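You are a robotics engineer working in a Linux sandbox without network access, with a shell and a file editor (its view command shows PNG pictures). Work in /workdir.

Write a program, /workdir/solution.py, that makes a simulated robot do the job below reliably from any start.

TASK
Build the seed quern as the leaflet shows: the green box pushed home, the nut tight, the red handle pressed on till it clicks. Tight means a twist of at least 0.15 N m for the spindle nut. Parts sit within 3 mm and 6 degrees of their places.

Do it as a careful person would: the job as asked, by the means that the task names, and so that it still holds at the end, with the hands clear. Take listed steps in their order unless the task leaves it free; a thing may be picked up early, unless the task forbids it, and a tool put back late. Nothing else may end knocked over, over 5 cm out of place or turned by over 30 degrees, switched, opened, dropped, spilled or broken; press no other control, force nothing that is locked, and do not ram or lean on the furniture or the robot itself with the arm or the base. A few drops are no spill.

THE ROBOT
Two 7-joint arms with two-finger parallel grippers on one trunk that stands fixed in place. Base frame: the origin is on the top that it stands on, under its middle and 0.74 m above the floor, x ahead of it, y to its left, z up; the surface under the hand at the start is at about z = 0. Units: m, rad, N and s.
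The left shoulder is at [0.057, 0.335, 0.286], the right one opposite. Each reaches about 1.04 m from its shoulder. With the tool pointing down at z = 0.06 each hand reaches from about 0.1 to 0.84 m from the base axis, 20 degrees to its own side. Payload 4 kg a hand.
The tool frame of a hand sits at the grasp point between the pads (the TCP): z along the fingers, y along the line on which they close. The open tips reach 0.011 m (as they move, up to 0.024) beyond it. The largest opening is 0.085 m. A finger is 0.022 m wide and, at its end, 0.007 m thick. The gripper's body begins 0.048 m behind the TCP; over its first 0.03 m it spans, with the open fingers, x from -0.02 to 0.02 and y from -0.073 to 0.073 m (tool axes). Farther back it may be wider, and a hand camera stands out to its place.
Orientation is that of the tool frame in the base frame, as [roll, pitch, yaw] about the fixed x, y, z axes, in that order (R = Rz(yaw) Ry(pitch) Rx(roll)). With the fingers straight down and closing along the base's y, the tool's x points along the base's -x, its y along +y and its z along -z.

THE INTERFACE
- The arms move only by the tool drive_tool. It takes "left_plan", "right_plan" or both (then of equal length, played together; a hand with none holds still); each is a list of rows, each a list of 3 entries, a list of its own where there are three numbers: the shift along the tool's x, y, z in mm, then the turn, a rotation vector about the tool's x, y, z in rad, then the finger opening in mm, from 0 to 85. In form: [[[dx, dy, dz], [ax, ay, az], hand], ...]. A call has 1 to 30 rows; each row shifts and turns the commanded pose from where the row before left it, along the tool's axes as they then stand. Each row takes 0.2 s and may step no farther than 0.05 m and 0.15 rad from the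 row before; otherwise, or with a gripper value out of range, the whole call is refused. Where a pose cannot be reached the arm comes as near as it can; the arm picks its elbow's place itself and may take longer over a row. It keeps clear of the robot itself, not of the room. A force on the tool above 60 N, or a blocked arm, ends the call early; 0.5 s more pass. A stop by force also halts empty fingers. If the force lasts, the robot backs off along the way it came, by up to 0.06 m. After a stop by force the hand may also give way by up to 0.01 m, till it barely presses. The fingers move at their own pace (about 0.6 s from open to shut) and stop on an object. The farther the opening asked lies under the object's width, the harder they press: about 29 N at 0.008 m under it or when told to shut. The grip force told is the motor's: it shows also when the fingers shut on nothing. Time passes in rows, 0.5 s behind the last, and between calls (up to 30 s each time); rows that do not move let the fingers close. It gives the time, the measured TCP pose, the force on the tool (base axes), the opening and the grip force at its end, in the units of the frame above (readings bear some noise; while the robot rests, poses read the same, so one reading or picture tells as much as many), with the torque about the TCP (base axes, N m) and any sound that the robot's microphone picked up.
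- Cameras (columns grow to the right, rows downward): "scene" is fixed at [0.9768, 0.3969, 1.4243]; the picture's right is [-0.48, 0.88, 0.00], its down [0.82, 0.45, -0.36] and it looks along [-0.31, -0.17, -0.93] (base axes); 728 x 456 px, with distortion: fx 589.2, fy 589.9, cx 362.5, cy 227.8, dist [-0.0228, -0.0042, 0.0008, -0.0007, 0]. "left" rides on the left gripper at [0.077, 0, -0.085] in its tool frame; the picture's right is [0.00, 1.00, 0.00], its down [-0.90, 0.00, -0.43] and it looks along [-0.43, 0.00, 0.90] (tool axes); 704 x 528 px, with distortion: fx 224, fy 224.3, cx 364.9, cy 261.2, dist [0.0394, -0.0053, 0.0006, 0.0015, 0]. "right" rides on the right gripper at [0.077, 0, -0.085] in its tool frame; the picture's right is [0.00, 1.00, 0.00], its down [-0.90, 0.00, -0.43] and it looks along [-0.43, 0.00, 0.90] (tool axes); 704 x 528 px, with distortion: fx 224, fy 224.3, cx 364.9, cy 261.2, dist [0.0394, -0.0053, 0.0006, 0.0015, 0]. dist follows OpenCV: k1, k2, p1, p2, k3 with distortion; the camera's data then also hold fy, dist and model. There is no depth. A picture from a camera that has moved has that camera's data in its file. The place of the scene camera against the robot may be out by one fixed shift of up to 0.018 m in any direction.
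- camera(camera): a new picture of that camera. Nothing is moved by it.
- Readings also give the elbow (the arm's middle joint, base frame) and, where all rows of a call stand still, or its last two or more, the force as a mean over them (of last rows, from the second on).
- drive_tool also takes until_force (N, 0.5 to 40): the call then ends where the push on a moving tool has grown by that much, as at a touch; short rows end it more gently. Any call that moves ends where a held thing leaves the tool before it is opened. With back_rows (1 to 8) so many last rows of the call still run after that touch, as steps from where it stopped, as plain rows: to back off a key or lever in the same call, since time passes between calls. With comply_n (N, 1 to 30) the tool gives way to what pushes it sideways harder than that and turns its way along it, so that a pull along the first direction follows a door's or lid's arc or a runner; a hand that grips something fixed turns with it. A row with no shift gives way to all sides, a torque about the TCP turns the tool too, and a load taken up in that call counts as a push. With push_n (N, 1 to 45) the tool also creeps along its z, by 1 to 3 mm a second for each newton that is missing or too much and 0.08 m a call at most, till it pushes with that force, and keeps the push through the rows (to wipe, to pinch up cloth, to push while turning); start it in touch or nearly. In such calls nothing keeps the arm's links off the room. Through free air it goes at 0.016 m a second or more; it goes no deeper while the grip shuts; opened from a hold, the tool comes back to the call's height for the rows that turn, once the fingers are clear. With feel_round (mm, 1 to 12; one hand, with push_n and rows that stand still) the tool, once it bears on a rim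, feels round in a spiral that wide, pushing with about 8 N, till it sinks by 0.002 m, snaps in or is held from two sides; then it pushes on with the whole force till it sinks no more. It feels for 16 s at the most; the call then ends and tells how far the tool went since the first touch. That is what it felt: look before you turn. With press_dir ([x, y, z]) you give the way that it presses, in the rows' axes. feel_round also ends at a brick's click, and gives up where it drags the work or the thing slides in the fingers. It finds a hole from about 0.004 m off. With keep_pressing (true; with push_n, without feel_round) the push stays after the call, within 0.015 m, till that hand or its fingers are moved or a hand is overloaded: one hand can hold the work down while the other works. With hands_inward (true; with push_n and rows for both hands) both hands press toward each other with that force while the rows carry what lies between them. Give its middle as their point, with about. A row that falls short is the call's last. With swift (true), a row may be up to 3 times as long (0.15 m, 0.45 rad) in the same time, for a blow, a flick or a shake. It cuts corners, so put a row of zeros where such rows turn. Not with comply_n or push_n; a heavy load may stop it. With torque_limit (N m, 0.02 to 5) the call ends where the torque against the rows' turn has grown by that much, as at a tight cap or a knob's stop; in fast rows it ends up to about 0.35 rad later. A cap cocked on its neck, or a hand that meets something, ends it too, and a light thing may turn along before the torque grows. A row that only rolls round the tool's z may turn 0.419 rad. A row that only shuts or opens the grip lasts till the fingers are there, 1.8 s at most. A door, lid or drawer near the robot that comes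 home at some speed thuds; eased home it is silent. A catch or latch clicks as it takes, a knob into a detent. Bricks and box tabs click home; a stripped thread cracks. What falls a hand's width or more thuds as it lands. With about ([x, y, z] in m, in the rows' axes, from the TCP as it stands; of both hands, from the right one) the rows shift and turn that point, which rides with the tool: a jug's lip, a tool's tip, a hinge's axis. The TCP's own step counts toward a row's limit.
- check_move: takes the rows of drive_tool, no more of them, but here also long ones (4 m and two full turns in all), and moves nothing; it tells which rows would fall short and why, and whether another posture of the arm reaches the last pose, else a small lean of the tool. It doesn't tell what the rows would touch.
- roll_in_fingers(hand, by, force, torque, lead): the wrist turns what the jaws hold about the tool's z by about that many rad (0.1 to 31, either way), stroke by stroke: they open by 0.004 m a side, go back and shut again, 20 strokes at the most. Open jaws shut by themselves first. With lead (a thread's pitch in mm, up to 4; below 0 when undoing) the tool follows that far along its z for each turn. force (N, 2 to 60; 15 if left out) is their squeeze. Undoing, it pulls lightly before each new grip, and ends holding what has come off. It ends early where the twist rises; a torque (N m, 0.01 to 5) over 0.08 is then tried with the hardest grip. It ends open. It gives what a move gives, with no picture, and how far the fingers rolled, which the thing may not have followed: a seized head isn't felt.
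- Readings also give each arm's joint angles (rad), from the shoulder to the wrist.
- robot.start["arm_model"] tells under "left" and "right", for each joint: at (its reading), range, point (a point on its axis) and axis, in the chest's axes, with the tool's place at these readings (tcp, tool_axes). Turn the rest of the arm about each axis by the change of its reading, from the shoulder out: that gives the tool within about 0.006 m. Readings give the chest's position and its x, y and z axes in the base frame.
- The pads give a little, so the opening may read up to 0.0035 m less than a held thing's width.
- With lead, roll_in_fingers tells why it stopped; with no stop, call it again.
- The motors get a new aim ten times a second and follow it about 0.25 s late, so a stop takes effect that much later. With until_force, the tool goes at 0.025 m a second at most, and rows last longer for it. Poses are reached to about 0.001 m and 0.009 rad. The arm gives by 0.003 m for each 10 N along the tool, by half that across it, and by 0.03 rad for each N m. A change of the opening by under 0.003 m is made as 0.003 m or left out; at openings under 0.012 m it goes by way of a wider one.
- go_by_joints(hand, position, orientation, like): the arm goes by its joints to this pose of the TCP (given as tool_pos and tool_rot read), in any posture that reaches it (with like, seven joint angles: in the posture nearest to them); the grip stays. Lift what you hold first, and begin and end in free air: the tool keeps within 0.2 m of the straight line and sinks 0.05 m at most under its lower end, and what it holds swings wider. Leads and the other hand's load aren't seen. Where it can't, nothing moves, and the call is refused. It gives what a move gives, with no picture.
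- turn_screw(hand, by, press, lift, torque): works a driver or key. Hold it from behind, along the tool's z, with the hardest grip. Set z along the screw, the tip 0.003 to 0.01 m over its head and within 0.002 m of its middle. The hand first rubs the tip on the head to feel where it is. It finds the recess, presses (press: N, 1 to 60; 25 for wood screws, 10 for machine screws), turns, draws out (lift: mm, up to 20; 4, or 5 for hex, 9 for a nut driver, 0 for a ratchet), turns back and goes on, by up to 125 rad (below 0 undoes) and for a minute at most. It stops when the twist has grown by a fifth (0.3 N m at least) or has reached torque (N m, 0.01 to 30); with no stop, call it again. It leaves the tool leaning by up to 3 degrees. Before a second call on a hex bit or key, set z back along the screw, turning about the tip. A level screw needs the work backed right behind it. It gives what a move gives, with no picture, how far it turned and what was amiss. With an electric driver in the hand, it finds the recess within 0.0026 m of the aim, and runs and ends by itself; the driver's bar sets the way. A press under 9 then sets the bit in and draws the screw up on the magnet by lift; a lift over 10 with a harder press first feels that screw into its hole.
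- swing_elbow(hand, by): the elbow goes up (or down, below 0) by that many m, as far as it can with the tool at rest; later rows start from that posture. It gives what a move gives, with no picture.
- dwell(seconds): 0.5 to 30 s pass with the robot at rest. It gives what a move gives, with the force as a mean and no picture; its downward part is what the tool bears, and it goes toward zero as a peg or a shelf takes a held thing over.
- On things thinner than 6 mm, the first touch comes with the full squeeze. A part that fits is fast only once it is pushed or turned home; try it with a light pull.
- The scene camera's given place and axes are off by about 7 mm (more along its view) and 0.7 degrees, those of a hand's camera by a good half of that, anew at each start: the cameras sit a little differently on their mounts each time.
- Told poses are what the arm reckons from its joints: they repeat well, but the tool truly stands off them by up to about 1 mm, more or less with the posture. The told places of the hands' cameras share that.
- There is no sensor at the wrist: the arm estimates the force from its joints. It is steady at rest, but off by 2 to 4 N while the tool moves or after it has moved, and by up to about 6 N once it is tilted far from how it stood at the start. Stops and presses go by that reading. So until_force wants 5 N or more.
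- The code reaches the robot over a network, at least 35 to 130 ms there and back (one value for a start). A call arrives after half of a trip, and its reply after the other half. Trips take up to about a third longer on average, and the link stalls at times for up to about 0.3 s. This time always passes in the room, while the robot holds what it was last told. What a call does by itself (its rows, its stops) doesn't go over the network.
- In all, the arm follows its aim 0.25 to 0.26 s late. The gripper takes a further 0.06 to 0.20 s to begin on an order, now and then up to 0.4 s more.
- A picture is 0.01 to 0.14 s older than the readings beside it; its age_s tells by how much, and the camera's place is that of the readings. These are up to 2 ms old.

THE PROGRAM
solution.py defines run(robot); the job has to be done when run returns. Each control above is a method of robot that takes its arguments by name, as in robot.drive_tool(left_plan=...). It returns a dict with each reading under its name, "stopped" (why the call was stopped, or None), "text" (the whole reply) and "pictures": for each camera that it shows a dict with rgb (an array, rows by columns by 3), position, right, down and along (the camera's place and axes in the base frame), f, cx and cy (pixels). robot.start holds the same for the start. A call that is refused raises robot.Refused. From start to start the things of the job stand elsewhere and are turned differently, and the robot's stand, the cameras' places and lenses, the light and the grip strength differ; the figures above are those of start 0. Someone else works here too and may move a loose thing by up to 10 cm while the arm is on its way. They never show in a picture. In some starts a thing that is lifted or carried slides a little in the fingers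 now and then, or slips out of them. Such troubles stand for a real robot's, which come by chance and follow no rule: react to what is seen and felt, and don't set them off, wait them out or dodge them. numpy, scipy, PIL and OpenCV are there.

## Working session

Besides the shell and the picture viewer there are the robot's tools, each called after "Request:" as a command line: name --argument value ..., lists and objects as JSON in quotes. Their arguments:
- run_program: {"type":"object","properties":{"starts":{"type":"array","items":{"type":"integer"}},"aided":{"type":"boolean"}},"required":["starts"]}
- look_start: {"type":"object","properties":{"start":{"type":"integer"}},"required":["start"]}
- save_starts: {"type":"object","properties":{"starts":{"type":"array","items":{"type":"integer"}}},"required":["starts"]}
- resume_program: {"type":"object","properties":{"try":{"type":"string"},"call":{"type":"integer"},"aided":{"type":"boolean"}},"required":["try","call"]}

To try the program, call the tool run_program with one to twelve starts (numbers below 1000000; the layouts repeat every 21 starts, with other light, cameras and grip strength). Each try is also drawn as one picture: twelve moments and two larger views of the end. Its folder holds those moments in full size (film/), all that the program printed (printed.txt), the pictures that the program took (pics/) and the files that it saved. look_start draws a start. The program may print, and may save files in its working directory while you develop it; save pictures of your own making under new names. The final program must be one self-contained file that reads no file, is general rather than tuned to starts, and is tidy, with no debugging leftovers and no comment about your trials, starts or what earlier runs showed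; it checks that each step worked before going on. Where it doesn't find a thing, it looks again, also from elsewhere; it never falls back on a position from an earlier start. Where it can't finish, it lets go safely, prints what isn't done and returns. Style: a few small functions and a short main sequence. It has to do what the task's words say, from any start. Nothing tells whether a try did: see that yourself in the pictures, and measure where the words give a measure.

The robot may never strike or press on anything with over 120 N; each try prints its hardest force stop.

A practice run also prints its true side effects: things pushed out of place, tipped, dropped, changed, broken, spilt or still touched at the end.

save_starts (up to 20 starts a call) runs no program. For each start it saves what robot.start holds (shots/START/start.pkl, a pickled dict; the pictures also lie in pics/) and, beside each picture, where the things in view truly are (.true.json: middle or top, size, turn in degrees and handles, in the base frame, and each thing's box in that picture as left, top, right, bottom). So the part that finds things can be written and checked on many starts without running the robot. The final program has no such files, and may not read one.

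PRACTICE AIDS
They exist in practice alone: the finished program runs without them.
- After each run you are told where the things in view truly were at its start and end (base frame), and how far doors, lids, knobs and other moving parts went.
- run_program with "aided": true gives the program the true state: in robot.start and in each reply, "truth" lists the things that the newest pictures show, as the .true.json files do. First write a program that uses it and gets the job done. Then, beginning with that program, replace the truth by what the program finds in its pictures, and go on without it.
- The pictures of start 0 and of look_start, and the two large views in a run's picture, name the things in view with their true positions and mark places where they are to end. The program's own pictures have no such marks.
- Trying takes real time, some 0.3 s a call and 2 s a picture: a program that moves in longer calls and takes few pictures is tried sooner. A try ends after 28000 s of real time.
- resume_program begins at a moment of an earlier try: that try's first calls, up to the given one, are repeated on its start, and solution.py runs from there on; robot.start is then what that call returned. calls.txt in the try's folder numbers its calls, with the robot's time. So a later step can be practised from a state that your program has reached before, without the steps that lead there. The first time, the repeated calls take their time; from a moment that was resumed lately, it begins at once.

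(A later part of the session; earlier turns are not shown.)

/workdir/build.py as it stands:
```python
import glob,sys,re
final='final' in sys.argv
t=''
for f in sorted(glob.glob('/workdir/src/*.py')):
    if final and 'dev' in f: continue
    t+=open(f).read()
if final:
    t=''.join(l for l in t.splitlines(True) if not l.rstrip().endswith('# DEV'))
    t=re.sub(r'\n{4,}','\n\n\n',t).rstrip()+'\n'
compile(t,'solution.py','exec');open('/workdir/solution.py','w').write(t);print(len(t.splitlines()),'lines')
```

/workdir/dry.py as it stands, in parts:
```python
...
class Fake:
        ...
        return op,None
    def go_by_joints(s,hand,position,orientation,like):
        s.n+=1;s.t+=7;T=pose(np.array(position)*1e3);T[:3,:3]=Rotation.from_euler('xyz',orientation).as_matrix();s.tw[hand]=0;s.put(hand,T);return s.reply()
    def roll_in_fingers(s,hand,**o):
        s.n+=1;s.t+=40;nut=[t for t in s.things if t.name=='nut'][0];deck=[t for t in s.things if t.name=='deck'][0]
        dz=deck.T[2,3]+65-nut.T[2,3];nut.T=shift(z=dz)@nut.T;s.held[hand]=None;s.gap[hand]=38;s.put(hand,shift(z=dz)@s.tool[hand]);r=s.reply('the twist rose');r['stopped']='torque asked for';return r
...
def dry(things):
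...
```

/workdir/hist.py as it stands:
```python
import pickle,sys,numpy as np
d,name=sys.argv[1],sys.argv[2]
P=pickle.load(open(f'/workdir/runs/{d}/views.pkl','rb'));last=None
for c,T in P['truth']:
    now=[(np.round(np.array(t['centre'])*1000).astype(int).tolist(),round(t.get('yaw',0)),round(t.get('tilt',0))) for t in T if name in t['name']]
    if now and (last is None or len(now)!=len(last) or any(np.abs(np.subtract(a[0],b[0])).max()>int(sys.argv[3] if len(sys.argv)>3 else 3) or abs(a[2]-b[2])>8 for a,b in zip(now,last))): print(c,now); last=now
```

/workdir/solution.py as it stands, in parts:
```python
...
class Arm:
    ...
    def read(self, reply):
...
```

Request:
resume_program --try "031_start17" --call 438 --aided true

```text
start 17: the program ran to its end; ended at 1289 s after 128 calls; force stops 0; side effects: none; picture: runs/039_start17/film.png
truly, at the start (base frame, m): quern base middle [0.513, 0.018, 0.026], turned -91.0 degrees; pillar middle [0.57, -0.157, 0.045], turned 142.0 degrees; pillar middle [0.592, -0.215, 0.045], turned 75.0 degrees; pillar middle [0.685, -0.024, 0.036], turned -138.0 degrees; pillar middle [0.669, -0.412, 0.011], turned 4.0 degrees; meal scoop box middle [0.45, 0.212, 0.026], turned 90.0 degrees; quern deck middle [0.45, -0.234, 0.047], turned -98.0 degrees; bed stone middle [0.393, 0.355, 0.036], turned -148.0 degrees; runner stone middle [0.577, 0.419, 0.027], turned 39.0 degrees; hopper middle [0.599, 0.205, 0.031], turned 71.0 degrees; spindle nut middle [0.672, -0.069, 0.016], turned -173.0 degrees; turning handle middle [0.364, 0.088, 0.018], turned 169.0 degrees; seed quern leaflet middle [0.194, 0.039, 0.133], turned 86.0 degrees; seed quern parts board middle [0.508, 0.052, 0.011],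 turned 90.0 degrees
truly, at the end (base frame, m): quern base middle [0.513, 0.018, 0.026], turned -91.0 degrees; pillar middle [0.455, 0.094, 0.056], turned 173.0 degrees; pillar middle [0.572, -0.058, 0.056], turned 94.0 degrees; pillar middle [0.452, -0.056, 0.056], turned -123.0 degrees; pillar middle [0.575, 0.092, 0.056], turned -132.0 degrees; meal scoop box middle [0.506, 0.018, 0.048], turned -91.0 degrees; quern deck middle [0.513, 0.018, 0.119], turned -91.0 degrees; bed stone middle [0.513, 0.019, 0.119], turned 169.0 degrees; runner stone middle [0.514, 0.019, 0.129], turned -91.0 degrees; hopper middle [0.624, 0.196, 0.031], turned 76.0 degrees; spindle nut middle [0.513, 0.018, 0.152], turned 166.0 degrees; turning handle middle [0.361, 0.088, 0.018], turned 179.0 degrees; sponge middle [0.365, 0.705, 0.156]; coffee bean beaker middle [0.51, 0.8, 0.18], turned -90.0 degrees; seed quern parts board middle [0.508, 0.052, 0.011], turned 90.0 degrees
['hopper', 'handle']
1070/85 SLID
```

```bash
cd /workdir; python3 build.py final; d=$(ls -d runs/039_*); grep  "grasp\|park\|TROUBLE\|SLID\|examined\|rolled\|confirm" $d/log.txt | cut -c1-125 | head -40; python3 hist.py $(basename $d) nut 30 | head -20
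```

```text
1842 lines
946/30 examined [0.65,0.68] <nut [651.8, -41.4, 8.4] yaw 7.4 tilt 0.0> moved [-0.4,-0.7,1.2]
946/30 grasp right <tool [653.0, -40.0, 34.0] yaw -146 lean 0> width 30 opening 54 cost 4.5
952/34 examined [0.68,0.63] <nut [652.2, -41.3, 8.4] yaw 5.8 tilt 0.0> moved [-0.3,-1.4,1.2]
952/34 grasp right <tool [652.0, -41.0, 35.0] yaw -144 lean 0> width 30 opening 54 cost 4.5
976/50 park nut <nut [478.8, -148.1, 22.0] yaw -11.5 tilt 179.9>
991/56 grasp right <tool [472.0, -158.0, 36.0] yaw -125 lean 48> width 30 opening 54 cost 23.4
1007/60 examined [0.67,0.63] <nut [479.5, -147.9, 21.5] yaw -13.2 tilt 180.0> moved [0.3,0.5,-0.5]
1007/60 grasp right <tool [472.0, -157.0, 35.0] yaw -127 lean 48> width 30 opening 54 cost 23.3
1021/66 park nut <nut [483.8, -152.3, 24.0] yaw -130.2 tilt 90.0>
1034/72 grasp left <tool [475.0, -145.0, 43.0] yaw 140 lean 16> width 30 opening 54 cost 23.2
1050/77 examined [0.54,0.31] <nut [485.4, -147.7, 21.8] yaw -131.6 tilt 83.2> moved [1.5,4.8,-1.4]
1050/77 grasp left <tool [478.0, -142.0, 42.0] yaw 141 lean 8> width 30 opening 54 cost 27.1
1060/83 park nut <nut [475.6, -150.9, 18.0] yaw 110.8 tilt 40.0>
1070/85 SLID
1076/89 grasp right <tool [474.0, -153.0, 36.0] yaw -153 lean 0> width 30 opening 54 cost 3.7
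1089/94 examined [0.66,0.64] <nut [471.6, -157.1, 8.0] yaw 110.9 tilt 0.0> moved [-1.9,-3.7,-1.0]
1089/94 grasp right <tool [472.0, -157.0, 35.0] yaw -159 lean 0> width 30 opening 54 cost 3.8
1118/109 rolled [-0.1,-0.6,-5.1] None 3.054 44.5
1146/111 rolled [0.1,-0.4,-0.4] None 6.109 44.5
1173/113 rolled [-0.4,-0.4,1.2] None 6.109 44.8
1201/115 rolled [0.6,-0.5,0.4] None 6.109 44.5
1228/117 rolled [-0.3,-0.5,1.2] None 6.109 44.8
1256/119 rolled [-0.2,-0.6,-0.1] None 6.109 45.2
1280/121 rolled [-0.5,-0.6,1.2] the twist at the wrist rose to the torque asked for 4.241 44.5
1282/124 confirm nut 0.64 [-0.4,0.4,-0.1] [0.0,-0.0,0.0]
1 [([652, -41, 16], 47, 180)]
41 [([475, -17, 195], 58, 180)]
43 [([513, 21, 195], 58, 180)]
48 [([513, 19, 158], 144, 179)]
51 [([479, -148, 45], 33, 180)]
67 [([479, -148, 53], -130, 90)]
84 [([475, -151, 52], 78, 46)]
88 [([471, -157, 16], 71, 0)]
101 [([475, -20, 196], 95, 0)]
103 [([513, 20, 195], 95, 0)]
108 [([513, 19, 160], 179, 0)]
```

```bash
cd /workdir; rm -rf src_v040; cp -r src src_v040; cp solution.py final_v040.py; python3 -m pyflakes solution.py 2>/dev/null | head; python3 -c "import ast;ast.parse(open('solution.py').read())"; grep -n "DEV\|log(\|show(\|open(\|truth" solution.py | head; awk 'length>130' solution.py | head; timeout 500 python3 dry.py 0 2 9 2>&1 | tail -5 | cut -c1-200; cmp solution.py final_v040.py
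```

```text
525:    logs, ground = np.log(np.float32(view.rgb) / FINE + 4), grid_at(BOARD_TOP)[::2, ::2]
527:    seen = seen[(np.ptp(seen, axis=1) < 0.25) & (seen[:, 1] > np.log(50)) & (seen[:, 1] < np.log(150))]
528:    grey = np.median(seen, axis=0) if len(seen) > 100 else np.log([100, 100, 100])
    in_sight[view] = len(view.outline([part], others)) / (len(view.outline([part])) + 1)
                         ^^^^^^^^^^^^
AttributeError: 'FView' object has no attribute 'outline'

== 9 t 17 cpu 0 tw 50 parked [] []
```

```bash
cd /workdir && grep -n "class FView" -A4 dry.py | cut -c1-200; sed -i '/^class FView/a\    def outline(s,*a): return [0]*50' dry.py; timeout 500 python3 dry.py 0 2 9 2>&1 | tail -5 | cut -c1-200; cmp solution.py final_v040.py
```

```text
63:class FView:
64-    def __init__(s,arm): s.arm=arm;s.tool=arm.tool.copy();arm.robot.t+=.3
65-    def hide(s,*a): pass
66-def world(n):
67-    th=[Body(SHAPES[k],T.copy(),k) for k,T in WORLD[n]]
    return np.asarray(points, float) @ T[:3, :3].T + T[:3, 3]
                                       ~^^^^^^^^
TypeError: 'Body' object is not subscriptable

== 9 t 162 cpu 4 tw 123 parked ['handle'] []
```

```bash
cd /workdir && timeout 500 python3 dry.py 9 2>&1 | tail -22 | cut -c1-200; grep -n "set_level" dry.py src/*.py | cut -c1-200
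```

```text
n fingers
    self.follow([self.aim])
    ~~~~~~~~~~~^^^^^^^^^^^^
  File "/workdir/src/50_arm.py", line 101, in follow
    self.read(self.robot.drive_tool(**{self.side + "_plan": rows}, **options))
              ~~~~~~~~~~~~~~~~~~~~~^^^^^^^^^^^^^^^^^^^^^^^^^^^^^^^^^^^^^^^^^^
  File "/workdir/dry.py", line 48, in drive_tool
    s.put(a,T)
    ~~~~~^^^^^
  File "/workdir/dry.py", line 31, in put
    c=clearance(hand,[th],5)
  File "/workdir/src/10_shapes.py", line 137, in clearance
    if norm(a.middle - b.middle) < a.shape.radius + b.shape.radius + gap:
                       ^^^^^^^^
  File "/workdir/src/10_shapes.py", line 117, in middle
    return carry(self.T, self.shape.middle)
  File "/workdir/src/00_head.py", line 40, in carry
    return np.asarray(points, float) @ T[:3, :3].T + T[:3, 3]
                                       ~^^^^^^^^
TypeError: 'Body' object is not subscriptable

== 9 t 162 cpu 5 tw 123 parked ['handle'] []
dry.py:45:                if h and h[0].wire[:,2].min()<12: h[0].T=set_level(h[0])
src/70_grasp.py:152:def set_level(part):
src/70_grasp.py:161:    options = [set_level(hanging)] if part.name in RODS else [tipped(hanging, tilt) for tilt in (0, 20, 40, 90, 100)]
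src/70_grasp.py:170:                part.T = set_level(part).T
```

```bash
cd /workdir; sed -i 's/h\[0\].T=set_level(h\[0\])$/h[0].T=set_level(h[0]).T/' dry.py; timeout 400 python3 dry.py 0 2 9 2>&1 | tail -5 | cut -c1-200; cmp solution.py final_v040.py && echo same
```

```text
Not done: nut, hopper, handle
== 2 t 516 cpu 56 tw 116 parked ['handle', 'nut', 'nut', 'nut', 'nut', 'nut'] []
Trouble: the nut does not take on the thread
Not done: nut, hopper, handle
== 9 t 522 cpu 41 tw 123 parked ['handle', 'nut', 'nut', 'nut', 'nut', 'nut'] [(196, 'reach', 'left', 0.0)]
same
```

Request:
run_program --starts '[124,125,126,127,128,129,130,131,132,133,134,135]'

```text
start 124: the program ran to its end; ended at 781 s after 338 calls; force stops 0; side effects: none; picture: runs/040_start124/film.png
truly, at the start (base frame, m): quern base middle [0.496, -0.051, 0.026], turned 89.0 degrees; pillar middle [0.69, -0.385, 0.036], turned -40.0 degrees; pillar middle [0.649, -0.457, 0.045], turned 66.0 degrees; pillar middle [0.394, -0.177, 0.045], turned 8.0 degrees; pillar middle [0.588, -0.247, 0.045], turned -56.0 degrees; meal scoop box middle [0.462, 0.11, 0.026], turned 89.0 degrees; quern deck middle [0.444, -0.38, 0.047], turned -109.0 degrees; bed stone middle [0.396, 0.269, 0.036], turned 12.0 degrees; runner stone middle [0.585, 0.316, 0.027], turned 113.0 degrees; hopper middle [0.655, 0.11, 0.031], turned -46.0 degrees; spindle nut middle [0.677, -0.138, 0.016], turned -59.0 degrees; turning handle middle [0.677, -0.052, 0.018], turned 48.0 degrees; seed quern parts board middle [0.516, -0.051, 0.011], turned 89.0 degrees; seed quern leaflet middle [0.196, -0.037, 0.133], turned 83.0 degrees
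truly, at the end (base frame, m): quern base middle [0.496, -0.051, 0.026], turned 89.0 degrees; pillar middle [0.555, -0.127, 0.056], turned -7.0 degrees; pillar middle [0.558, 0.023, 0.056], turned 125.0 degrees; pillar middle [0.435, -0.125, 0.056], turned 11.0 degrees; pillar middle [0.438, 0.026, 0.056], turned -12.0 degrees; meal scoop box middle [0.503, -0.051, 0.048], turned 89.0 degrees; quern deck middle [0.497, -0.051, 0.119], turned -92.0 degrees; bed stone middle [0.497, -0.051, 0.119], turned -34.0 degrees; runner stone middle [0.497, -0.051, 0.129], turned 88.0 degrees; hopper middle [0.497, -0.051, 0.153], turned -72.0 degrees; spindle nut middle [0.497, -0.051, 0.152], turned 31.0 degrees; turning handle middle [0.498, -0.006, 0.165], turned 119.0 degrees; sponge middle [0.365, 0.605, 0.156]; seed quern parts board middle [0.516, -0.051, 0.011], turned 89.0 degrees
The quern is built.

start 125: the program ran to its end; ended at 942 s after 403 calls; force stops 0; side effects: none; picture: runs/040_start125/film.png
truly, at the start (base frame, m): quern base middle [0.477, 0.035, 0.026], turned 92.0 degrees; pillar middle [0.608, -0.045, 0.02], turned -147.0 degrees; pillar middle [0.674, -0.312, 0.045], turned -31.0 degrees; pillar middle [0.569, -0.269, 0.02], turned -91.0 degrees; pillar middle [0.558, -0.359, 0.045], turned 12.0 degrees; meal scoop box middle [0.453, 0.205, 0.026], turned 90.0 degrees; quern deck middle [0.423, -0.273, 0.047], turned -173.0 degrees; bed stone middle [0.366, 0.377, 0.036], turned -7.0 degrees; runner stone middle [0.53, 0.38, 0.027], turned 31.0 degrees; hopper middle [0.629, 0.208, 0.031], turned 56.0 degrees; spindle nut middle [0.351, -0.019, 0.016], turned -94.0 degrees; turning handle middle [0.601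, -0.144, 0.018], turned -179.0 degrees; seed quern leaflet middle [0.195, 0.034, 0.133], turned 89.0 degrees; seed quern parts board middle [0.51, 0.045, 0.011], turned 90.0 degrees
truly, at the end (base frame, m): quern base middle [0.477, 0.035, 0.026], turned 92.0 degrees; pillar middle [0.419, -0.042, 0.056], turned -146.0 degrees; pillar middle [0.539, -0.038, 0.056], turned -4.0 degrees; pillar middle [0.415, 0.109, 0.056], turned -11.0 degrees; pillar middle [0.535, 0.112, 0.056], turned 59.0 degrees; meal scoop box middle [0.484, 0.035, 0.048], turned 92.0 degrees; quern deck middle [0.477, 0.035, 0.119], turned -89.0 degrees; bed stone middle [0.477, 0.035, 0.119], turned -53.0 degrees; runner stone middle [0.477, 0.035, 0.129], turned 91.0 degrees; hopper middle [0.477, 0.035, 0.153], turned 42.0 degrees; spindle nut middle [0.477, 0.035, 0.152], turned -32.0 degrees; turning handle middle [0.476, 0.08, 0.165], turned -150.0 degrees; seed quern parts board middle [0.51, 0.045, 0.011], turned 90.0 degrees
Trouble: the quern is not where it was
The quern is built.

start 126: the program ran to its end; ended at 830 s after 363 calls; force stops 0; side effects: none; picture: runs/040_start126/film.png
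truly, at the start (base frame, m): quern base middle [0.483, 0.117, 0.026], turned 89.0 degrees; pillar middle [0.579, -0.281, 0.045], turned -55.0 degrees; pillar middle [0.495, -0.262, 0.045], turned 1.0 degrees; pillar middle [0.679, -0.066, 0.045], turned -71.0 degrees; pillar middle [0.644, -0.28, 0.045], turned 98.0 degrees; meal scoop box middle [0.47, 0.266, 0.026], turned 89.0 degrees; quern deck middle [0.482, -0.125, 0.047], turned 156.0 degrees; bed stone middle [0.376, 0.472, 0.036], turned -136.0 degrees; runner stone middle [0.562, 0.447, 0.027], turned 105.0 degrees; hopper middle [0.634, 0.275, 0.031], turned -32.0 degrees; spindle nut middle [0.649, 0.016, 0.016], turned 32.0 degrees; turning handle middle [0.37, 0.142, 0.018], turned 63.0 degrees; seed quern parts board middle [0.517, 0.114, 0.011], turned 89.0 degrees; seed quern leaflet middle [0.188, 0.022, 0.133], turned 93.0 degrees
truly, at the end (base frame, m): quern base middle [0.482, 0.117, 0.026], turned 89.0 degrees; pillar middle [0.425, 0.194, 0.056], turned 5.0 degrees; pillar middle [0.54, 0.04, 0.056], turned 31.0 degrees; pillar middle [0.421, 0.044, 0.056], turned -46.0 degrees; pillar middle [0.544, 0.191, 0.056], turned 142.0 degrees; meal scoop box middle [0.49, 0.117, 0.048], turned 89.0 degrees; quern deck middle [0.482, 0.118, 0.119], turned 88.0 degrees; bed stone middle [0.482, 0.118, 0.119], turned 161.0 degrees; runner stone middle [0.482, 0.117, 0.129], turned 87.0 degrees; hopper middle [0.483, 0.117, 0.153], turned -52.0 degrees; spindle nut middle [0.482, 0.118, 0.152], turned 144.0 degrees; turning handle middle [0.484, 0.162, 0.165], turned -137.0 degrees; seed quern parts board middle [0.517, 0.114, 0.011], turned 89.0 degrees; sponge middle [0.365, 0.755, 0.156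]
The quern is built.

start 127: the program ran to its end; ended at 849 s after 361 calls; force stops 0; side effects: none; picture: runs/040_start127/film.png
truly, at the start (base frame, m): quern base middle [0.497, -0.009, 0.026], turned 91.0 degrees; pillar middle [0.624, -0.044, 0.045], turned -145.0 degrees; pillar middle [0.681, -0.383, 0.045], turned -10.0 degrees; pillar middle [0.627, -0.087, 0.045], turned 80.0 degrees; pillar middle [0.601, -0.326, 0.045], turned -142.0 degrees; meal scoop box middle [0.457, 0.15, 0.026], turned 91.0 degrees; quern deck middle [0.45, -0.295, 0.047], turned 90.0 degrees; bed stone middle [0.393, 0.299, 0.036], turned 3.0 degrees; runner stone middle [0.57, 0.369, 0.027], turned -41.0 degrees; hopper middle [0.636, 0.196, 0.031], turned -140.0 degrees; spindle nut middle [0.678, -0.058, 0.016], turned -134.0 degrees; turning handle middle [0.623, 0.122, 0.018], turned -80.0 degrees; seed quern leaflet middle [0.203, 0.042, 0.133], turned 93.0 degrees; seed quern parts board middle [0.517, -0.008, 0.011], turned 91.0 degrees
truly, at the end (base frame, m): quern base middle [0.497, -0.009, 0.026], turned 91.0 degrees; pillar middle [0.436, 0.065, 0.056], turned -140.0 degrees; pillar middle [0.556, 0.068, 0.056], turned 43.0 degrees; pillar middle [0.439, -0.085, 0.056], turned 95.0 degrees; pillar middle [0.559, -0.082, 0.056], turned -111.0 degrees; meal scoop box middle [0.504, -0.008, 0.048], turned 91.0 degrees; quern deck middle [0.498, -0.008, 0.119], turned 91.0 degrees; bed stone middle [0.498, -0.008, 0.119], turned -24.0 degrees; runner stone middle [0.498, -0.008, 0.129], turned 91.0 degrees; hopper middle [0.499, -0.008, 0.153], turned -168.0 degrees; spindle nut middle [0.498, -0.008, 0.152], turned -44.0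 degrees; turning handle middle [0.497, 0.037, 0.165], turned -120.0 degrees; sponge middle [0.365, 0.655, 0.156]
The quern is built.

start 128: the program ran to its end; ended at 870 s after 370 calls; force stops 0; side effects: none; picture: runs/040_start128/film.png
truly, at the start (base frame, m): quern base middle [0.49, 0.014, 0.026], turned 90.0 degrees; pillar middle [0.475, -0.348, 0.045], turned 20.0 degrees; pillar middle [0.378, -0.092, 0.045], turned -127.0 degrees; pillar middle [0.614, -0.398, 0.045], turned 3.0 degrees; pillar middle [0.536, -0.36, 0.045], turned -177.0 degrees; meal scoop box middle [0.435, 0.199, 0.026], turned -133.0 degrees; quern deck middle [0.457, -0.221, 0.047], turned 90.0 degrees; bed stone middle [0.417, 0.359, 0.036], turned 165.0 degrees; runner stone middle [0.563, 0.389, 0.027], turned 93.0 degrees; hopper middle [0.614, 0.18, 0.031], turned 90.0 degrees; spindle nut middle [0.685, -0.141, 0.014], turned -180.0 degrees; turning handle middle [0.381, -0.042, 0.018], turned 96.0 degrees; seed quern parts board middle [0.51, 0.014, 0.011], turned 90.0 degrees; seed quern leaflet middle [0.194, 0.028, 0.133], turned 93.0 degrees
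truly, at the end (base frame, m): quern base middle [0.49, 0.014, 0.026], turned 91.0 degrees; pillar middle [0.43, 0.089, 0.056], turned 75.0 degrees; pillar middle [0.431, -0.062, 0.056], turned -125.0 degrees; pillar middle [0.549, 0.091, 0.056], turned 54.0 degrees; pillar middle [0.551, -0.06, 0.056], turned -132.0 degrees; meal scoop box middle [0.497, 0.014, 0.048], turned 91.0 degrees; quern deck middle [0.491, 0.014, 0.119], turned 91.0 degrees; bed stone middle [0.491, 0.015, 0.119], turned 126.0 degrees; runner stone middle [0.491, 0.015, 0.129], turned 91.0 degrees; hopper middle [0.492, 0.015, 0.153], turned 61.0 degrees; spindle nut middle [0.491, 0.014, 0.152], turned -77.0 degrees; turning handle middle [0.491, 0.06, 0.165], turned -118.0 degrees
The quern is built.

start 129: the program ran to its end; ended at 3686 s after 1146 calls; force stops 0; side effects: sq hopper on the floor; picture: runs/040_start129/film.png
truly, at the start (base frame, m): quern base middle [0.467, -0.028, 0.026], turned -178.0 degrees; pillar middle [0.69, -0.317, 0.036], turned 66.0 degrees; pillar middle [0.586, -0.402, 0.045], turned -45.0 degrees; pillar middle [0.707, -0.379, 0.012], turned -66.0 degrees; pillar middle [0.481, -0.416, 0.045], turned -36.0 degrees; meal scoop box middle [0.45, 0.106, 0.026], turned 90.0 degrees; quern deck middle [0.49, -0.243, 0.047], turned 94.0 degrees; bed stone middle [0.432, 0.273, 0.036], turned -91.0 degrees; runner stone middle [0.586, 0.273, 0.027], turned -86.0 degrees; hopper middle [0.688, 0.113, 0.029], turned 18.0 degrees; spindle nut middle [0.655, -0.087, 0.016], turned 100.0 degrees; turning handle middle [0.576, 0.131, 0.018], turned 130.0 degrees; seed quern parts board middle [0.508, -0.053, 0.011], turned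 90.0 degrees; seed quern leaflet middle [0.187, -0.031, 0.133], turned 93.0 degrees
truly, at the end (base frame, m): quern base middle [0.466, -0.028, 0.026], turned -177.0 degrees; pillar middle [0.393, -0.091, 0.056], turned 107.0 degrees; pillar middle [0.543, -0.084, 0.056], turned -12.0 degrees; pillar middle [0.538, 0.036, 0.056], turned 136.0 degrees; pillar middle [0.389, 0.029, 0.056], turned 26.0 degrees; meal scoop box middle [0.465, -0.021, 0.048], turned -177.0 degrees; quern deck middle [0.465, -0.028, 0.119], turned -178.0 degrees; bed stone middle [0.465, -0.027, 0.119], turned -122.0 degrees; runner stone middle [0.466, -0.027, 0.129], turned -178.0 degrees; spindle nut middle [0.465, -0.028, 0.152], turned -163.0 degrees; turning handle middle [0.576, 0.13, 0.018], turned 130.0 degrees; sponge middle [0.365, 0.605, 0.156]; seed quern parts board middle [0.508, -0.053, 0.011], turned 90.0 degrees
Trouble: the pillar does not go onto its place
Trouble: the hopper slipped out of the fingers
Trouble: the hopper cannot be grasped
Trouble: the hopper cannot be grasped
Trouble: the hopper cannot be grasped
Trouble: the hopper is not where it was
Trouble: the hopper cannot be grasped
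Trouble: the hopper cannot be grasped
Trouble: the hopper cannot be grasped
Trouble: the hopper is not where it was
Trouble: the hopper cannot be grasped
Trouble: the hopper is not where it was
Not done: hopper, handle

start 130: the program ran to its end; ended at 1001 s after 447 calls; force stops 0; side effects: none; picture: runs/040_start130/film.png
truly, at the start (base frame, m): quern base middle [0.489, -0.061, 0.026], turned 90.0 degrees; pillar middle [0.689, -0.231, 0.036], turned 99.0 degrees; pillar middle [0.689, -0.067, 0.036], turned 143.0 degrees; pillar middle [0.673, -0.184, 0.045], turned -168.0 degrees; pillar middle [0.578, -0.413, 0.045], turned -4.0 degrees; meal scoop box middle [0.451, 0.099, 0.026], turned 90.0 degrees; quern deck middle [0.455, -0.296, 0.047], turned 90.0 degrees; bed stone middle [0.428, 0.315, 0.036], turned -99.0 degrees; runner stone middle [0.589, 0.267, 0.027], turned -71.0 degrees; hopper middle [0.593, 0.138, 0.031], turned 104.0 degrees; spindle nut middle [0.595, -0.22, 0.016], turned -168.0 degrees; turning handle middle [0.623, -0.053, 0.018], turned -104.0 degrees; seed quern parts board middle [0.509, -0.061, 0.011], turned 90.0 degrees; seed quern leaflet middle [0.195, 0.021, 0.133], turned 93.0 degrees
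truly, at the end (base frame, m): quern base middle [0.489, -0.061, 0.026], turned 90.0 degrees; pillar middle [0.429, 0.014, 0.056], turned 155.0 degrees; pillar middle [0.429, -0.136, 0.056], turned 141.0 degrees; pillar middle [0.549, -0.136, 0.056], turned -144.0 degrees; pillar middle [0.549, 0.014, 0.056], turned 43.0 degrees; meal scoop box middle [0.496, -0.062, 0.048], turned 90.0 degrees; quern deck middle [0.489, -0.061, 0.119], turned 90.0 degrees; bed stone middle [0.489, -0.061, 0.119], turned -149.0 degrees; runner stone middle [0.489, -0.061, 0.129], turned 91.0 degrees; hopper middle [0.49, -0.061, 0.153], turned 79.0 degrees; spindle nut middle [0.489, -0.061, 0.152], turned -54.0 degrees; turning handle middle [0.489, -0.016, 0.165], turned 77.0 degrees; sponge middle [0.365, 0.605, 0.156]; coffee bean beaker middle [0.51, 0.7, 0.18], turned -90.0 degrees; seed quern parts board middle [0.509, -0.061, 0.011], turned 90.0 degrees
Trouble: the handle slipped out of the fingers
Trouble: the handle does not go onto its place
The quern is built.

start 131: the program ran to its end; ended at 868 s after 382 calls; force stops 0; side effects: none; picture: runs/040_start131/film.png
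truly, at the start (base frame, m): quern base middle [0.487, 0.014, 0.026], turned -5.0 degrees; pillar middle [0.683, -0.216, 0.036], turned -27.0 degrees; pillar middle [0.649, -0.076, 0.045], turned -178.0 degrees; pillar middle [0.571, -0.195, 0.023], turned -95.0 degrees; pillar middle [0.664, -0.018, 0.045], turned -72.0 degrees; meal scoop box middle [0.421, 0.179, 0.026], turned -88.0 degrees; quern deck middle [0.449, -0.253, 0.047], turned -173.0 degrees; bed stone middle [0.379, 0.356, 0.036], turned 102.0 degrees; runner stone middle [0.57, 0.408, 0.027], turned -160.0 degrees; hopper middle [0.61, 0.273, 0.031], turned -25.0 degrees; spindle nut middle [0.682, 0.043, 0.014], turned 81.0 degrees; turning handle middle [0.634, 0.192, 0.018], turned 178.0 degrees; seed quern parts board middle [0.508, 0.034, 0.011], turned 89.0 degrees; seed quern leaflet middle [0.19, 0.036, 0.133], turned 87.0 degrees
truly, at the end (base frame, m): quern base middle [0.488, 0.014, 0.026], turned -4.0 degrees; pillar middle [0.558, -0.052, 0.056], turned -3.0 degrees; pillar middle [0.417, 0.08, 0.056], turned -149.0 degrees; pillar middle [0.568, 0.068, 0.056], turned 68.0 degrees; pillar middle [0.408, -0.039, 0.056], turned -63.0 degrees; meal scoop box middle [0.487, 0.007, 0.048], turned -4.0 degrees; quern deck middle [0.488, 0.015, 0.119], turned 175.0 degrees; bed stone middle [0.488, 0.015, 0.119], turned 51.0 degrees; runner stone middle [0.488, 0.014, 0.129], turned -4.0 degrees; hopper middle [0.488, 0.014, 0.153], turned -57.0 degrees; spindle nut middle [0.488, 0.015, 0.152], turned 115.0 degrees; turning handle middle [0.533, 0.011, 0.165], turned -155.0 degrees; sponge middle [0.365, 0.705, 0.156]
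The quern is built.

start 132: the program ran to its end; ended at 868 s after 366 calls; force stops 0; side effects: none; picture: runs/040_start132/film.png
truly, at the start (base frame, m): quern base middle [0.5, -0.062, 0.026], turned 89.0 degrees; pillar middle [0.66, -0.02, 0.045], turned -132.0 degrees; pillar middle [0.609, -0.249, 0.045], turned -78.0 degrees; pillar middle [0.537, -0.387, 0.045], turned -160.0 degrees; pillar middle [0.552, -0.333, 0.045], turned -90.0 degrees; meal scoop box middle [0.466, 0.099, 0.026], turned 89.0 degrees; quern deck middle [0.411, -0.37, 0.047], turned -180.0 degrees; bed stone middle [0.429, 0.237, 0.036], turned -125.0 degrees; runner stone middle [0.583, 0.25, 0.027], turned 91.0 degrees; hopper middle [0.628, 0.101, 0.031], turned 89.0 degrees; spindle nut middle [0.457, -0.202, 0.016], turned -167.0 degrees; turning handle middle [0.69, -0.063, 0.018], turned 60.0 degrees; seed quern parts board middle [0.52, -0.062, 0.011], turned 89.0 degrees; seed quern leaflet middle [0.189, -0.032, 0.133], turned 87.0 degrees
truly, at the end (base frame, m): quern base middle [0.5, -0.062, 0.026], turned 89.0 degrees; pillar middle [0.438, -0.135, 0.056], turned -134.0 degrees; pillar middle [0.441, 0.015, 0.056], turned -38.0 degrees; pillar middle [0.562, 0.012, 0.056], turned -120.0 degrees; pillar middle [0.558, -0.138, 0.056], turned -60.0 degrees; meal scoop box middle [0.507, -0.062, 0.048], turned 89.0 degrees; quern deck middle [0.5, -0.062, 0.119], turned -92.0 degrees; bed stone middle [0.5, -0.061, 0.119], turned -145.0 degrees; runner stone middle [0.5, -0.062, 0.129], turned 89.0 degrees; hopper middle [0.5, -0.062, 0.153], turned 62.0 degrees; spindle nut middle [0.5, -0.062, 0.152], turned -61.0 degrees;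 turning handle middle [0.501, -0.017, 0.165], turned 145.0 degrees; sponge middle [0.365, 0.605, 0.156]; seed quern parts board middle [0.52, -0.062, 0.011], turned 89.0 degrees
Trouble: the bed stone has been moved
The quern is built.

start 133: the program ran to its end; ended at 855 s after 368 calls; force stops 0; side effects: none; picture: runs/040_start133/film.png
truly, at the start (base frame, m): quern base middle [0.452, -0.007, 0.026], turned 89.0 degrees; pillar middle [0.325, 0.033, 0.045], turned -94.0 degrees; pillar middle [0.614, 0.031, 0.045], turned 77.0 degrees; pillar middle [0.588, -0.475, 0.011], turned 170.0 degrees; pillar middle [0.636, -0.407, 0.045], turned -91.0 degrees; meal scoop box middle [0.417, 0.154, 0.026], turned 89.0 degrees; quern deck middle [0.435, -0.277, 0.047], turned 133.0 degrees; bed stone middle [0.357, 0.359, 0.036], turned 24.0 degrees; runner stone middle [0.512, 0.324, 0.027], turned 103.0 degrees; hopper middle [0.61, 0.148, 0.031], turned -156.0 degrees; spindle nut middle [0.31, -0.025, 0.016], turned -81.0 degrees; turning handle middle [0.627, -0.025, 0.018], turned -152.0 degrees; seed quern leaflet middle [0.164, 0.045, 0.133], turned 91.0 degrees; seed quern parts board middle [0.472, -0.007, 0.011], turned 89.0 degrees
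truly, at the end (base frame, m): quern base middle [0.452, -0.007, 0.026], turned 89.0 degrees; pillar middle [0.394, 0.069, 0.056], turned -80.0 degrees; pillar middle [0.391, -0.081, 0.056], turned 76.0 degrees; pillar middle [0.513, 0.067, 0.056], turned 26.0 degrees; pillar middle [0.511, -0.083, 0.056], turned -47.0 degrees; meal scoop box middle [0.459, -0.007, 0.048], turned 89.0 degrees; quern deck middle [0.453, -0.006, 0.119], turned 89.0 degrees; bed stone middle [0.453, -0.006, 0.119], turned -24.0 degrees; runner stone middle [0.453, -0.006, 0.129], turned 89.0 degrees; hopper middle [0.454, -0.006, 0.153], turned -180.0 degrees; spindle nut middle [0.453, -0.006, 0.152], turned -17.0 degrees; turning handle middle [0.454, 0.039, 0.165], turned 150.0 degrees; sponge middle [0.315, 0.655, 0.156]
The quern is built.

start 134: the program ran to its end; ended at 770 s after 336 calls; force stops 0; side effects: none; picture: runs/040_start134/film.png
truly, at the start (base frame, m): quern base middle [0.455, 0.056, 0.026], turned 89.0 degrees; pillar middle [0.611, -0.063, 0.045], turned 19.0 degrees; pillar middle [0.334, -0.021, 0.045], turned -177.0 degrees; pillar middle [0.524, -0.28, 0.045], turned -155.0 degrees; pillar middle [0.637, -0.251, 0.045], turned -129.0 degrees; meal scoop box middle [0.421, 0.216, 0.026], turned 89.0 degrees; quern deck middle [0.373, -0.169, 0.047], turned 90.0 degrees; bed stone middle [0.378, 0.364, 0.036], turned 99.0 degrees; runner stone middle [0.54, 0.334, 0.027], turned 89.0 degrees; hopper middle [0.583, 0.218, 0.031], turned 89.0 degrees; spindle nut middle [0.632, -0.356, 0.016], turned 30.0 degrees; turning handle middle [0.326, 0.275, 0.018], turned 152.0 degrees; seed quern parts board middle [0.475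, 0.055, 0.011], turned 89.0 degrees; seed quern leaflet middle [0.171, -0.018, 0.133], turned 89.0 degrees
truly, at the end (base frame, m): quern base middle [0.455, 0.056, 0.026], turned 89.0 degrees; pillar middle [0.394, -0.018, 0.056], turned 33.0 degrees; pillar middle [0.397, 0.132, 0.056], turned -163.0 degrees; pillar middle [0.514, -0.019, 0.056], turned -130.0 degrees; pillar middle [0.516, 0.131, 0.056], turned -86.0 degrees; meal scoop box middle [0.462, 0.056, 0.048], turned 90.0 degrees; quern deck middle [0.455, 0.057, 0.119], turned 89.0 degrees; bed stone middle [0.455, 0.057, 0.119], turned 53.0 degrees; runner stone middle [0.455, 0.058, 0.129], turned 89.0 degrees; hopper middle [0.456, 0.057, 0.153], turned 60.0 degrees; spindle nut middle [0.455, 0.057, 0.152], turned 161.0 degrees; turning handle middle [0.456, 0.103, 0.165], turned -106.0 degrees; seed quern parts board middle [0.475, 0.055, 0.011], turned 89.0 degrees
The quern is built.

start 135: the program ran to its end; ended at 896 s after 379 calls; force stops 0; side effects: none; picture: runs/040_start135/film.png
truly, at the start (base frame, m): quern base middle [0.465, 0.034, 0.026], turned 23.0 degrees; pillar middle [0.639, -0.359, 0.045], turned 143.0 degrees; pillar middle [0.69, -0.116, 0.036], turned -13.0 degrees; pillar middle [0.569, -0.365, 0.045], turned 159.0 degrees; pillar middle [0.587, -0.228, 0.045], turned -178.0 degrees; meal scoop box middle [0.453, 0.205, 0.026], turned 90.0 degrees; quern deck middle [0.455, -0.19, 0.047], turned 90.0 degrees; bed stone middle [0.391, 0.332, 0.036], turned -94.0 degrees; runner stone middle [0.591, 0.383, 0.027], turned 95.0 degrees; hopper middle [0.615, 0.21, 0.031], turned 90.0 degrees; spindle nut middle [0.684, -0.01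, 0.014], turned 163.0 degrees; turning handle middle [0.628, 0.012, 0.018], turned 41.0 degrees; seed quern parts board middle [0.51, 0.045, 0.011], turned 90.0 degrees; seed quern leaflet middle [0.189, 0.01, 0.133], turned 83.0 degrees
truly, at the end (base frame, m): quern base middle [0.465, 0.034, 0.026], turned 23.0 degrees; pillar middle [0.511, 0.119, 0.056], turned -161.0 degrees; pillar middle [0.419, -0.051, 0.056], turned 1.0 degrees; pillar middle [0.557, 0.008, 0.056], turned -168.0 degrees; pillar middle [0.373, 0.06, 0.056], turned -127.0 degrees; meal scoop box middle [0.467, 0.027, 0.048], turned 23.0 degrees; quern deck middle [0.466, 0.034, 0.119], turned -157.0 degrees; bed stone middle [0.466, 0.034, 0.119], turned -128.0 degrees; runner stone middle [0.466, 0.034, 0.129], turned 23.0 degrees; hopper middle [0.467, 0.034, 0.153], turned 62.0 degrees; spindle nut middle [0.466, 0.034, 0.152], turned -85.0 degrees; turning handle middle [0.508, 0.051, 0.165], turned 131.0 degrees; sponge middle [0.365, 0.705, 0.156]
The quern is built.
```

```bash
cd /workdir
grep -n "go_by\|roll_in" runs/040_start129/calls.txt | awk '{print $1,$4}' | tr '\n' ' ' | sed 's/[0-9]*://g; s/go_by_joints/J/g; s/roll_in_fingers/R/g'
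```

```text
1 J 2 J 166 J 167 J 349 R 351 R 353 R 355 R 357 R 359 R 361 R 378 J 379 J 581 J 582 J 637 J 638 J 690 J 691 J 735 J 736 J 816 J 817 J 879 J 880 J 942 J 943 J 974 J 975 J 1112 J 1113 J 
```

View /workdir/runs/040_start129/film.png

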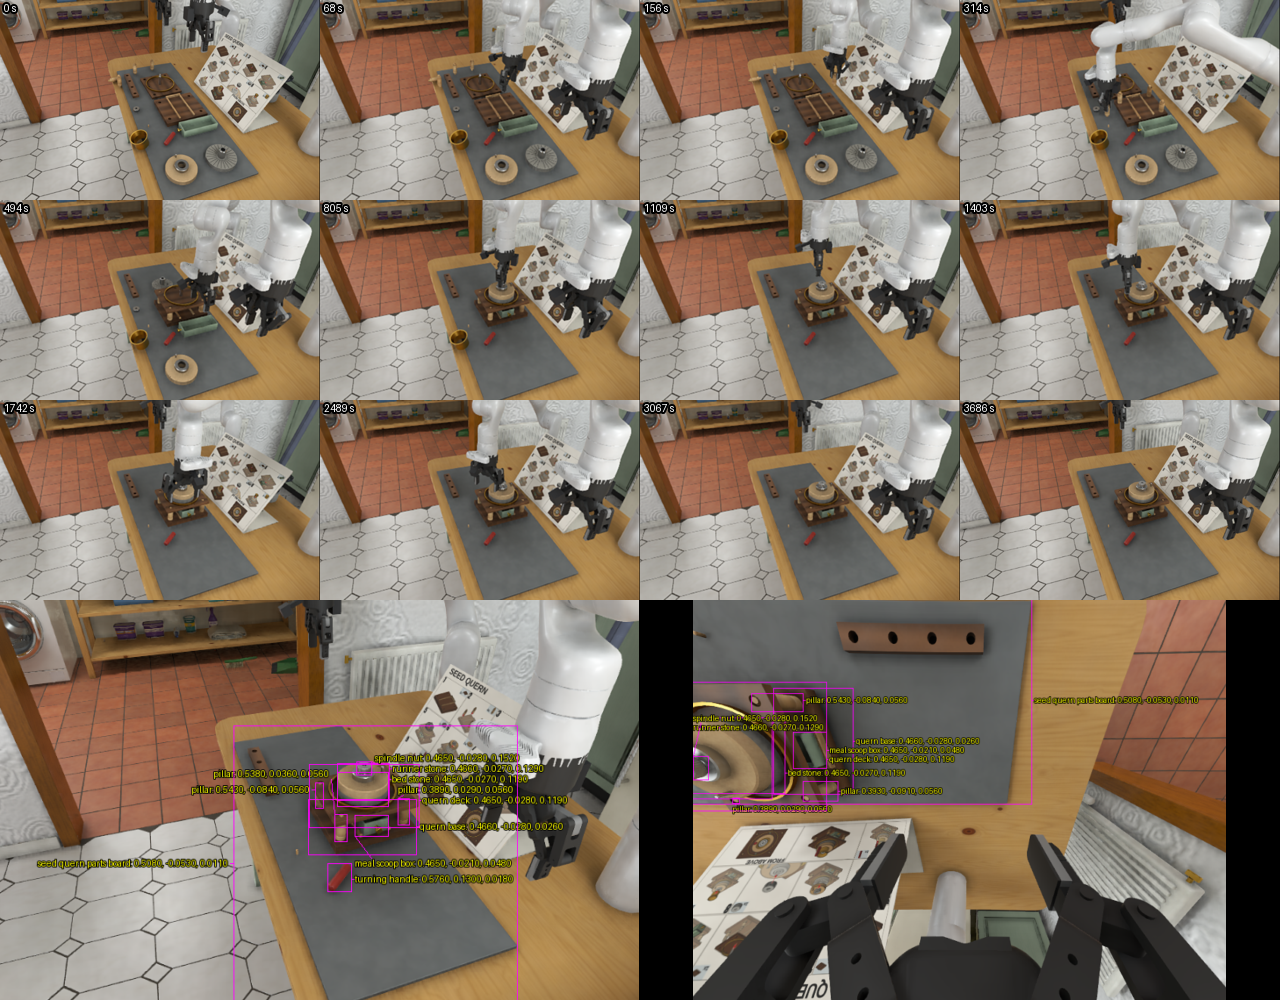

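```bash
cd /workdir && cmp solution.py final_v040.py && echo identical && python3 -m py_compile solution.py && wc -l solution.py && grep -n "open(\|np.load\|pickle\|imread\|truth\|imwrite" solution.py | head; ls -d */ | head -50
```

```text
identical
1842 solution.py
__pycache__/
pics/
runs/
shots/
src/
src_v016/
src_v018/
src_v020/
src_v026/
src_v028/
src_v031/
src_v040/
start0/
v/
```

```bash
cd /workdir && ls runs | tail -14; for d in $(ls -d runs/040* 2>/dev/null); do echo "== $d"; if [ -f $d/printed.txt ]; then cat $d/printed.txt | cut -c1-160 | head -24; else for e in $d/*/; do echo "-- $e"; cut -c1-160 $e/printed.txt | head -24; done; fi; done
```

```text
038_start17
039_start17
040_start124
040_start125
040_start126
040_start127
040_start128
040_start129
040_start130
040_start131
040_start132
040_start133
040_start134
040_start135
== runs/040_start124
The quern is built.
== runs/040_start125
Trouble: the quern is not where it was
The quern is built.
== runs/040_start126
The quern is built.
== runs/040_start127
The quern is built.
== runs/040_start128
The quern is built.
== runs/040_start129
Trouble: the pillar does not go onto its place
Trouble: the hopper slipped out of the fingers
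Trouble: the hopper cannot be grasped
Trouble: the hopper cannot be grasped
Trouble: the hopper cannot be grasped
Trouble: the hopper is not where it was
Trouble: the hopper cannot be grasped
Trouble: the hopper cannot be grasped
Trouble: the hopper cannot be grasped
Trouble: the hopper is not where it was
Trouble: the hopper cannot be grasped
Trouble: the hopper is not where it was
Not done: hopper, handle
== runs/040_start130
Trouble: the handle slipped out of the fingers
Trouble: the handle does not go onto its place
The quern is built.
== runs/040_start131
The quern is built.
== runs/040_start132
Trouble: the bed stone has been moved
The quern is built.
== runs/040_start133
The quern is built.
== runs/040_start134
The quern is built.
== runs/040_start135
The quern is built.
```

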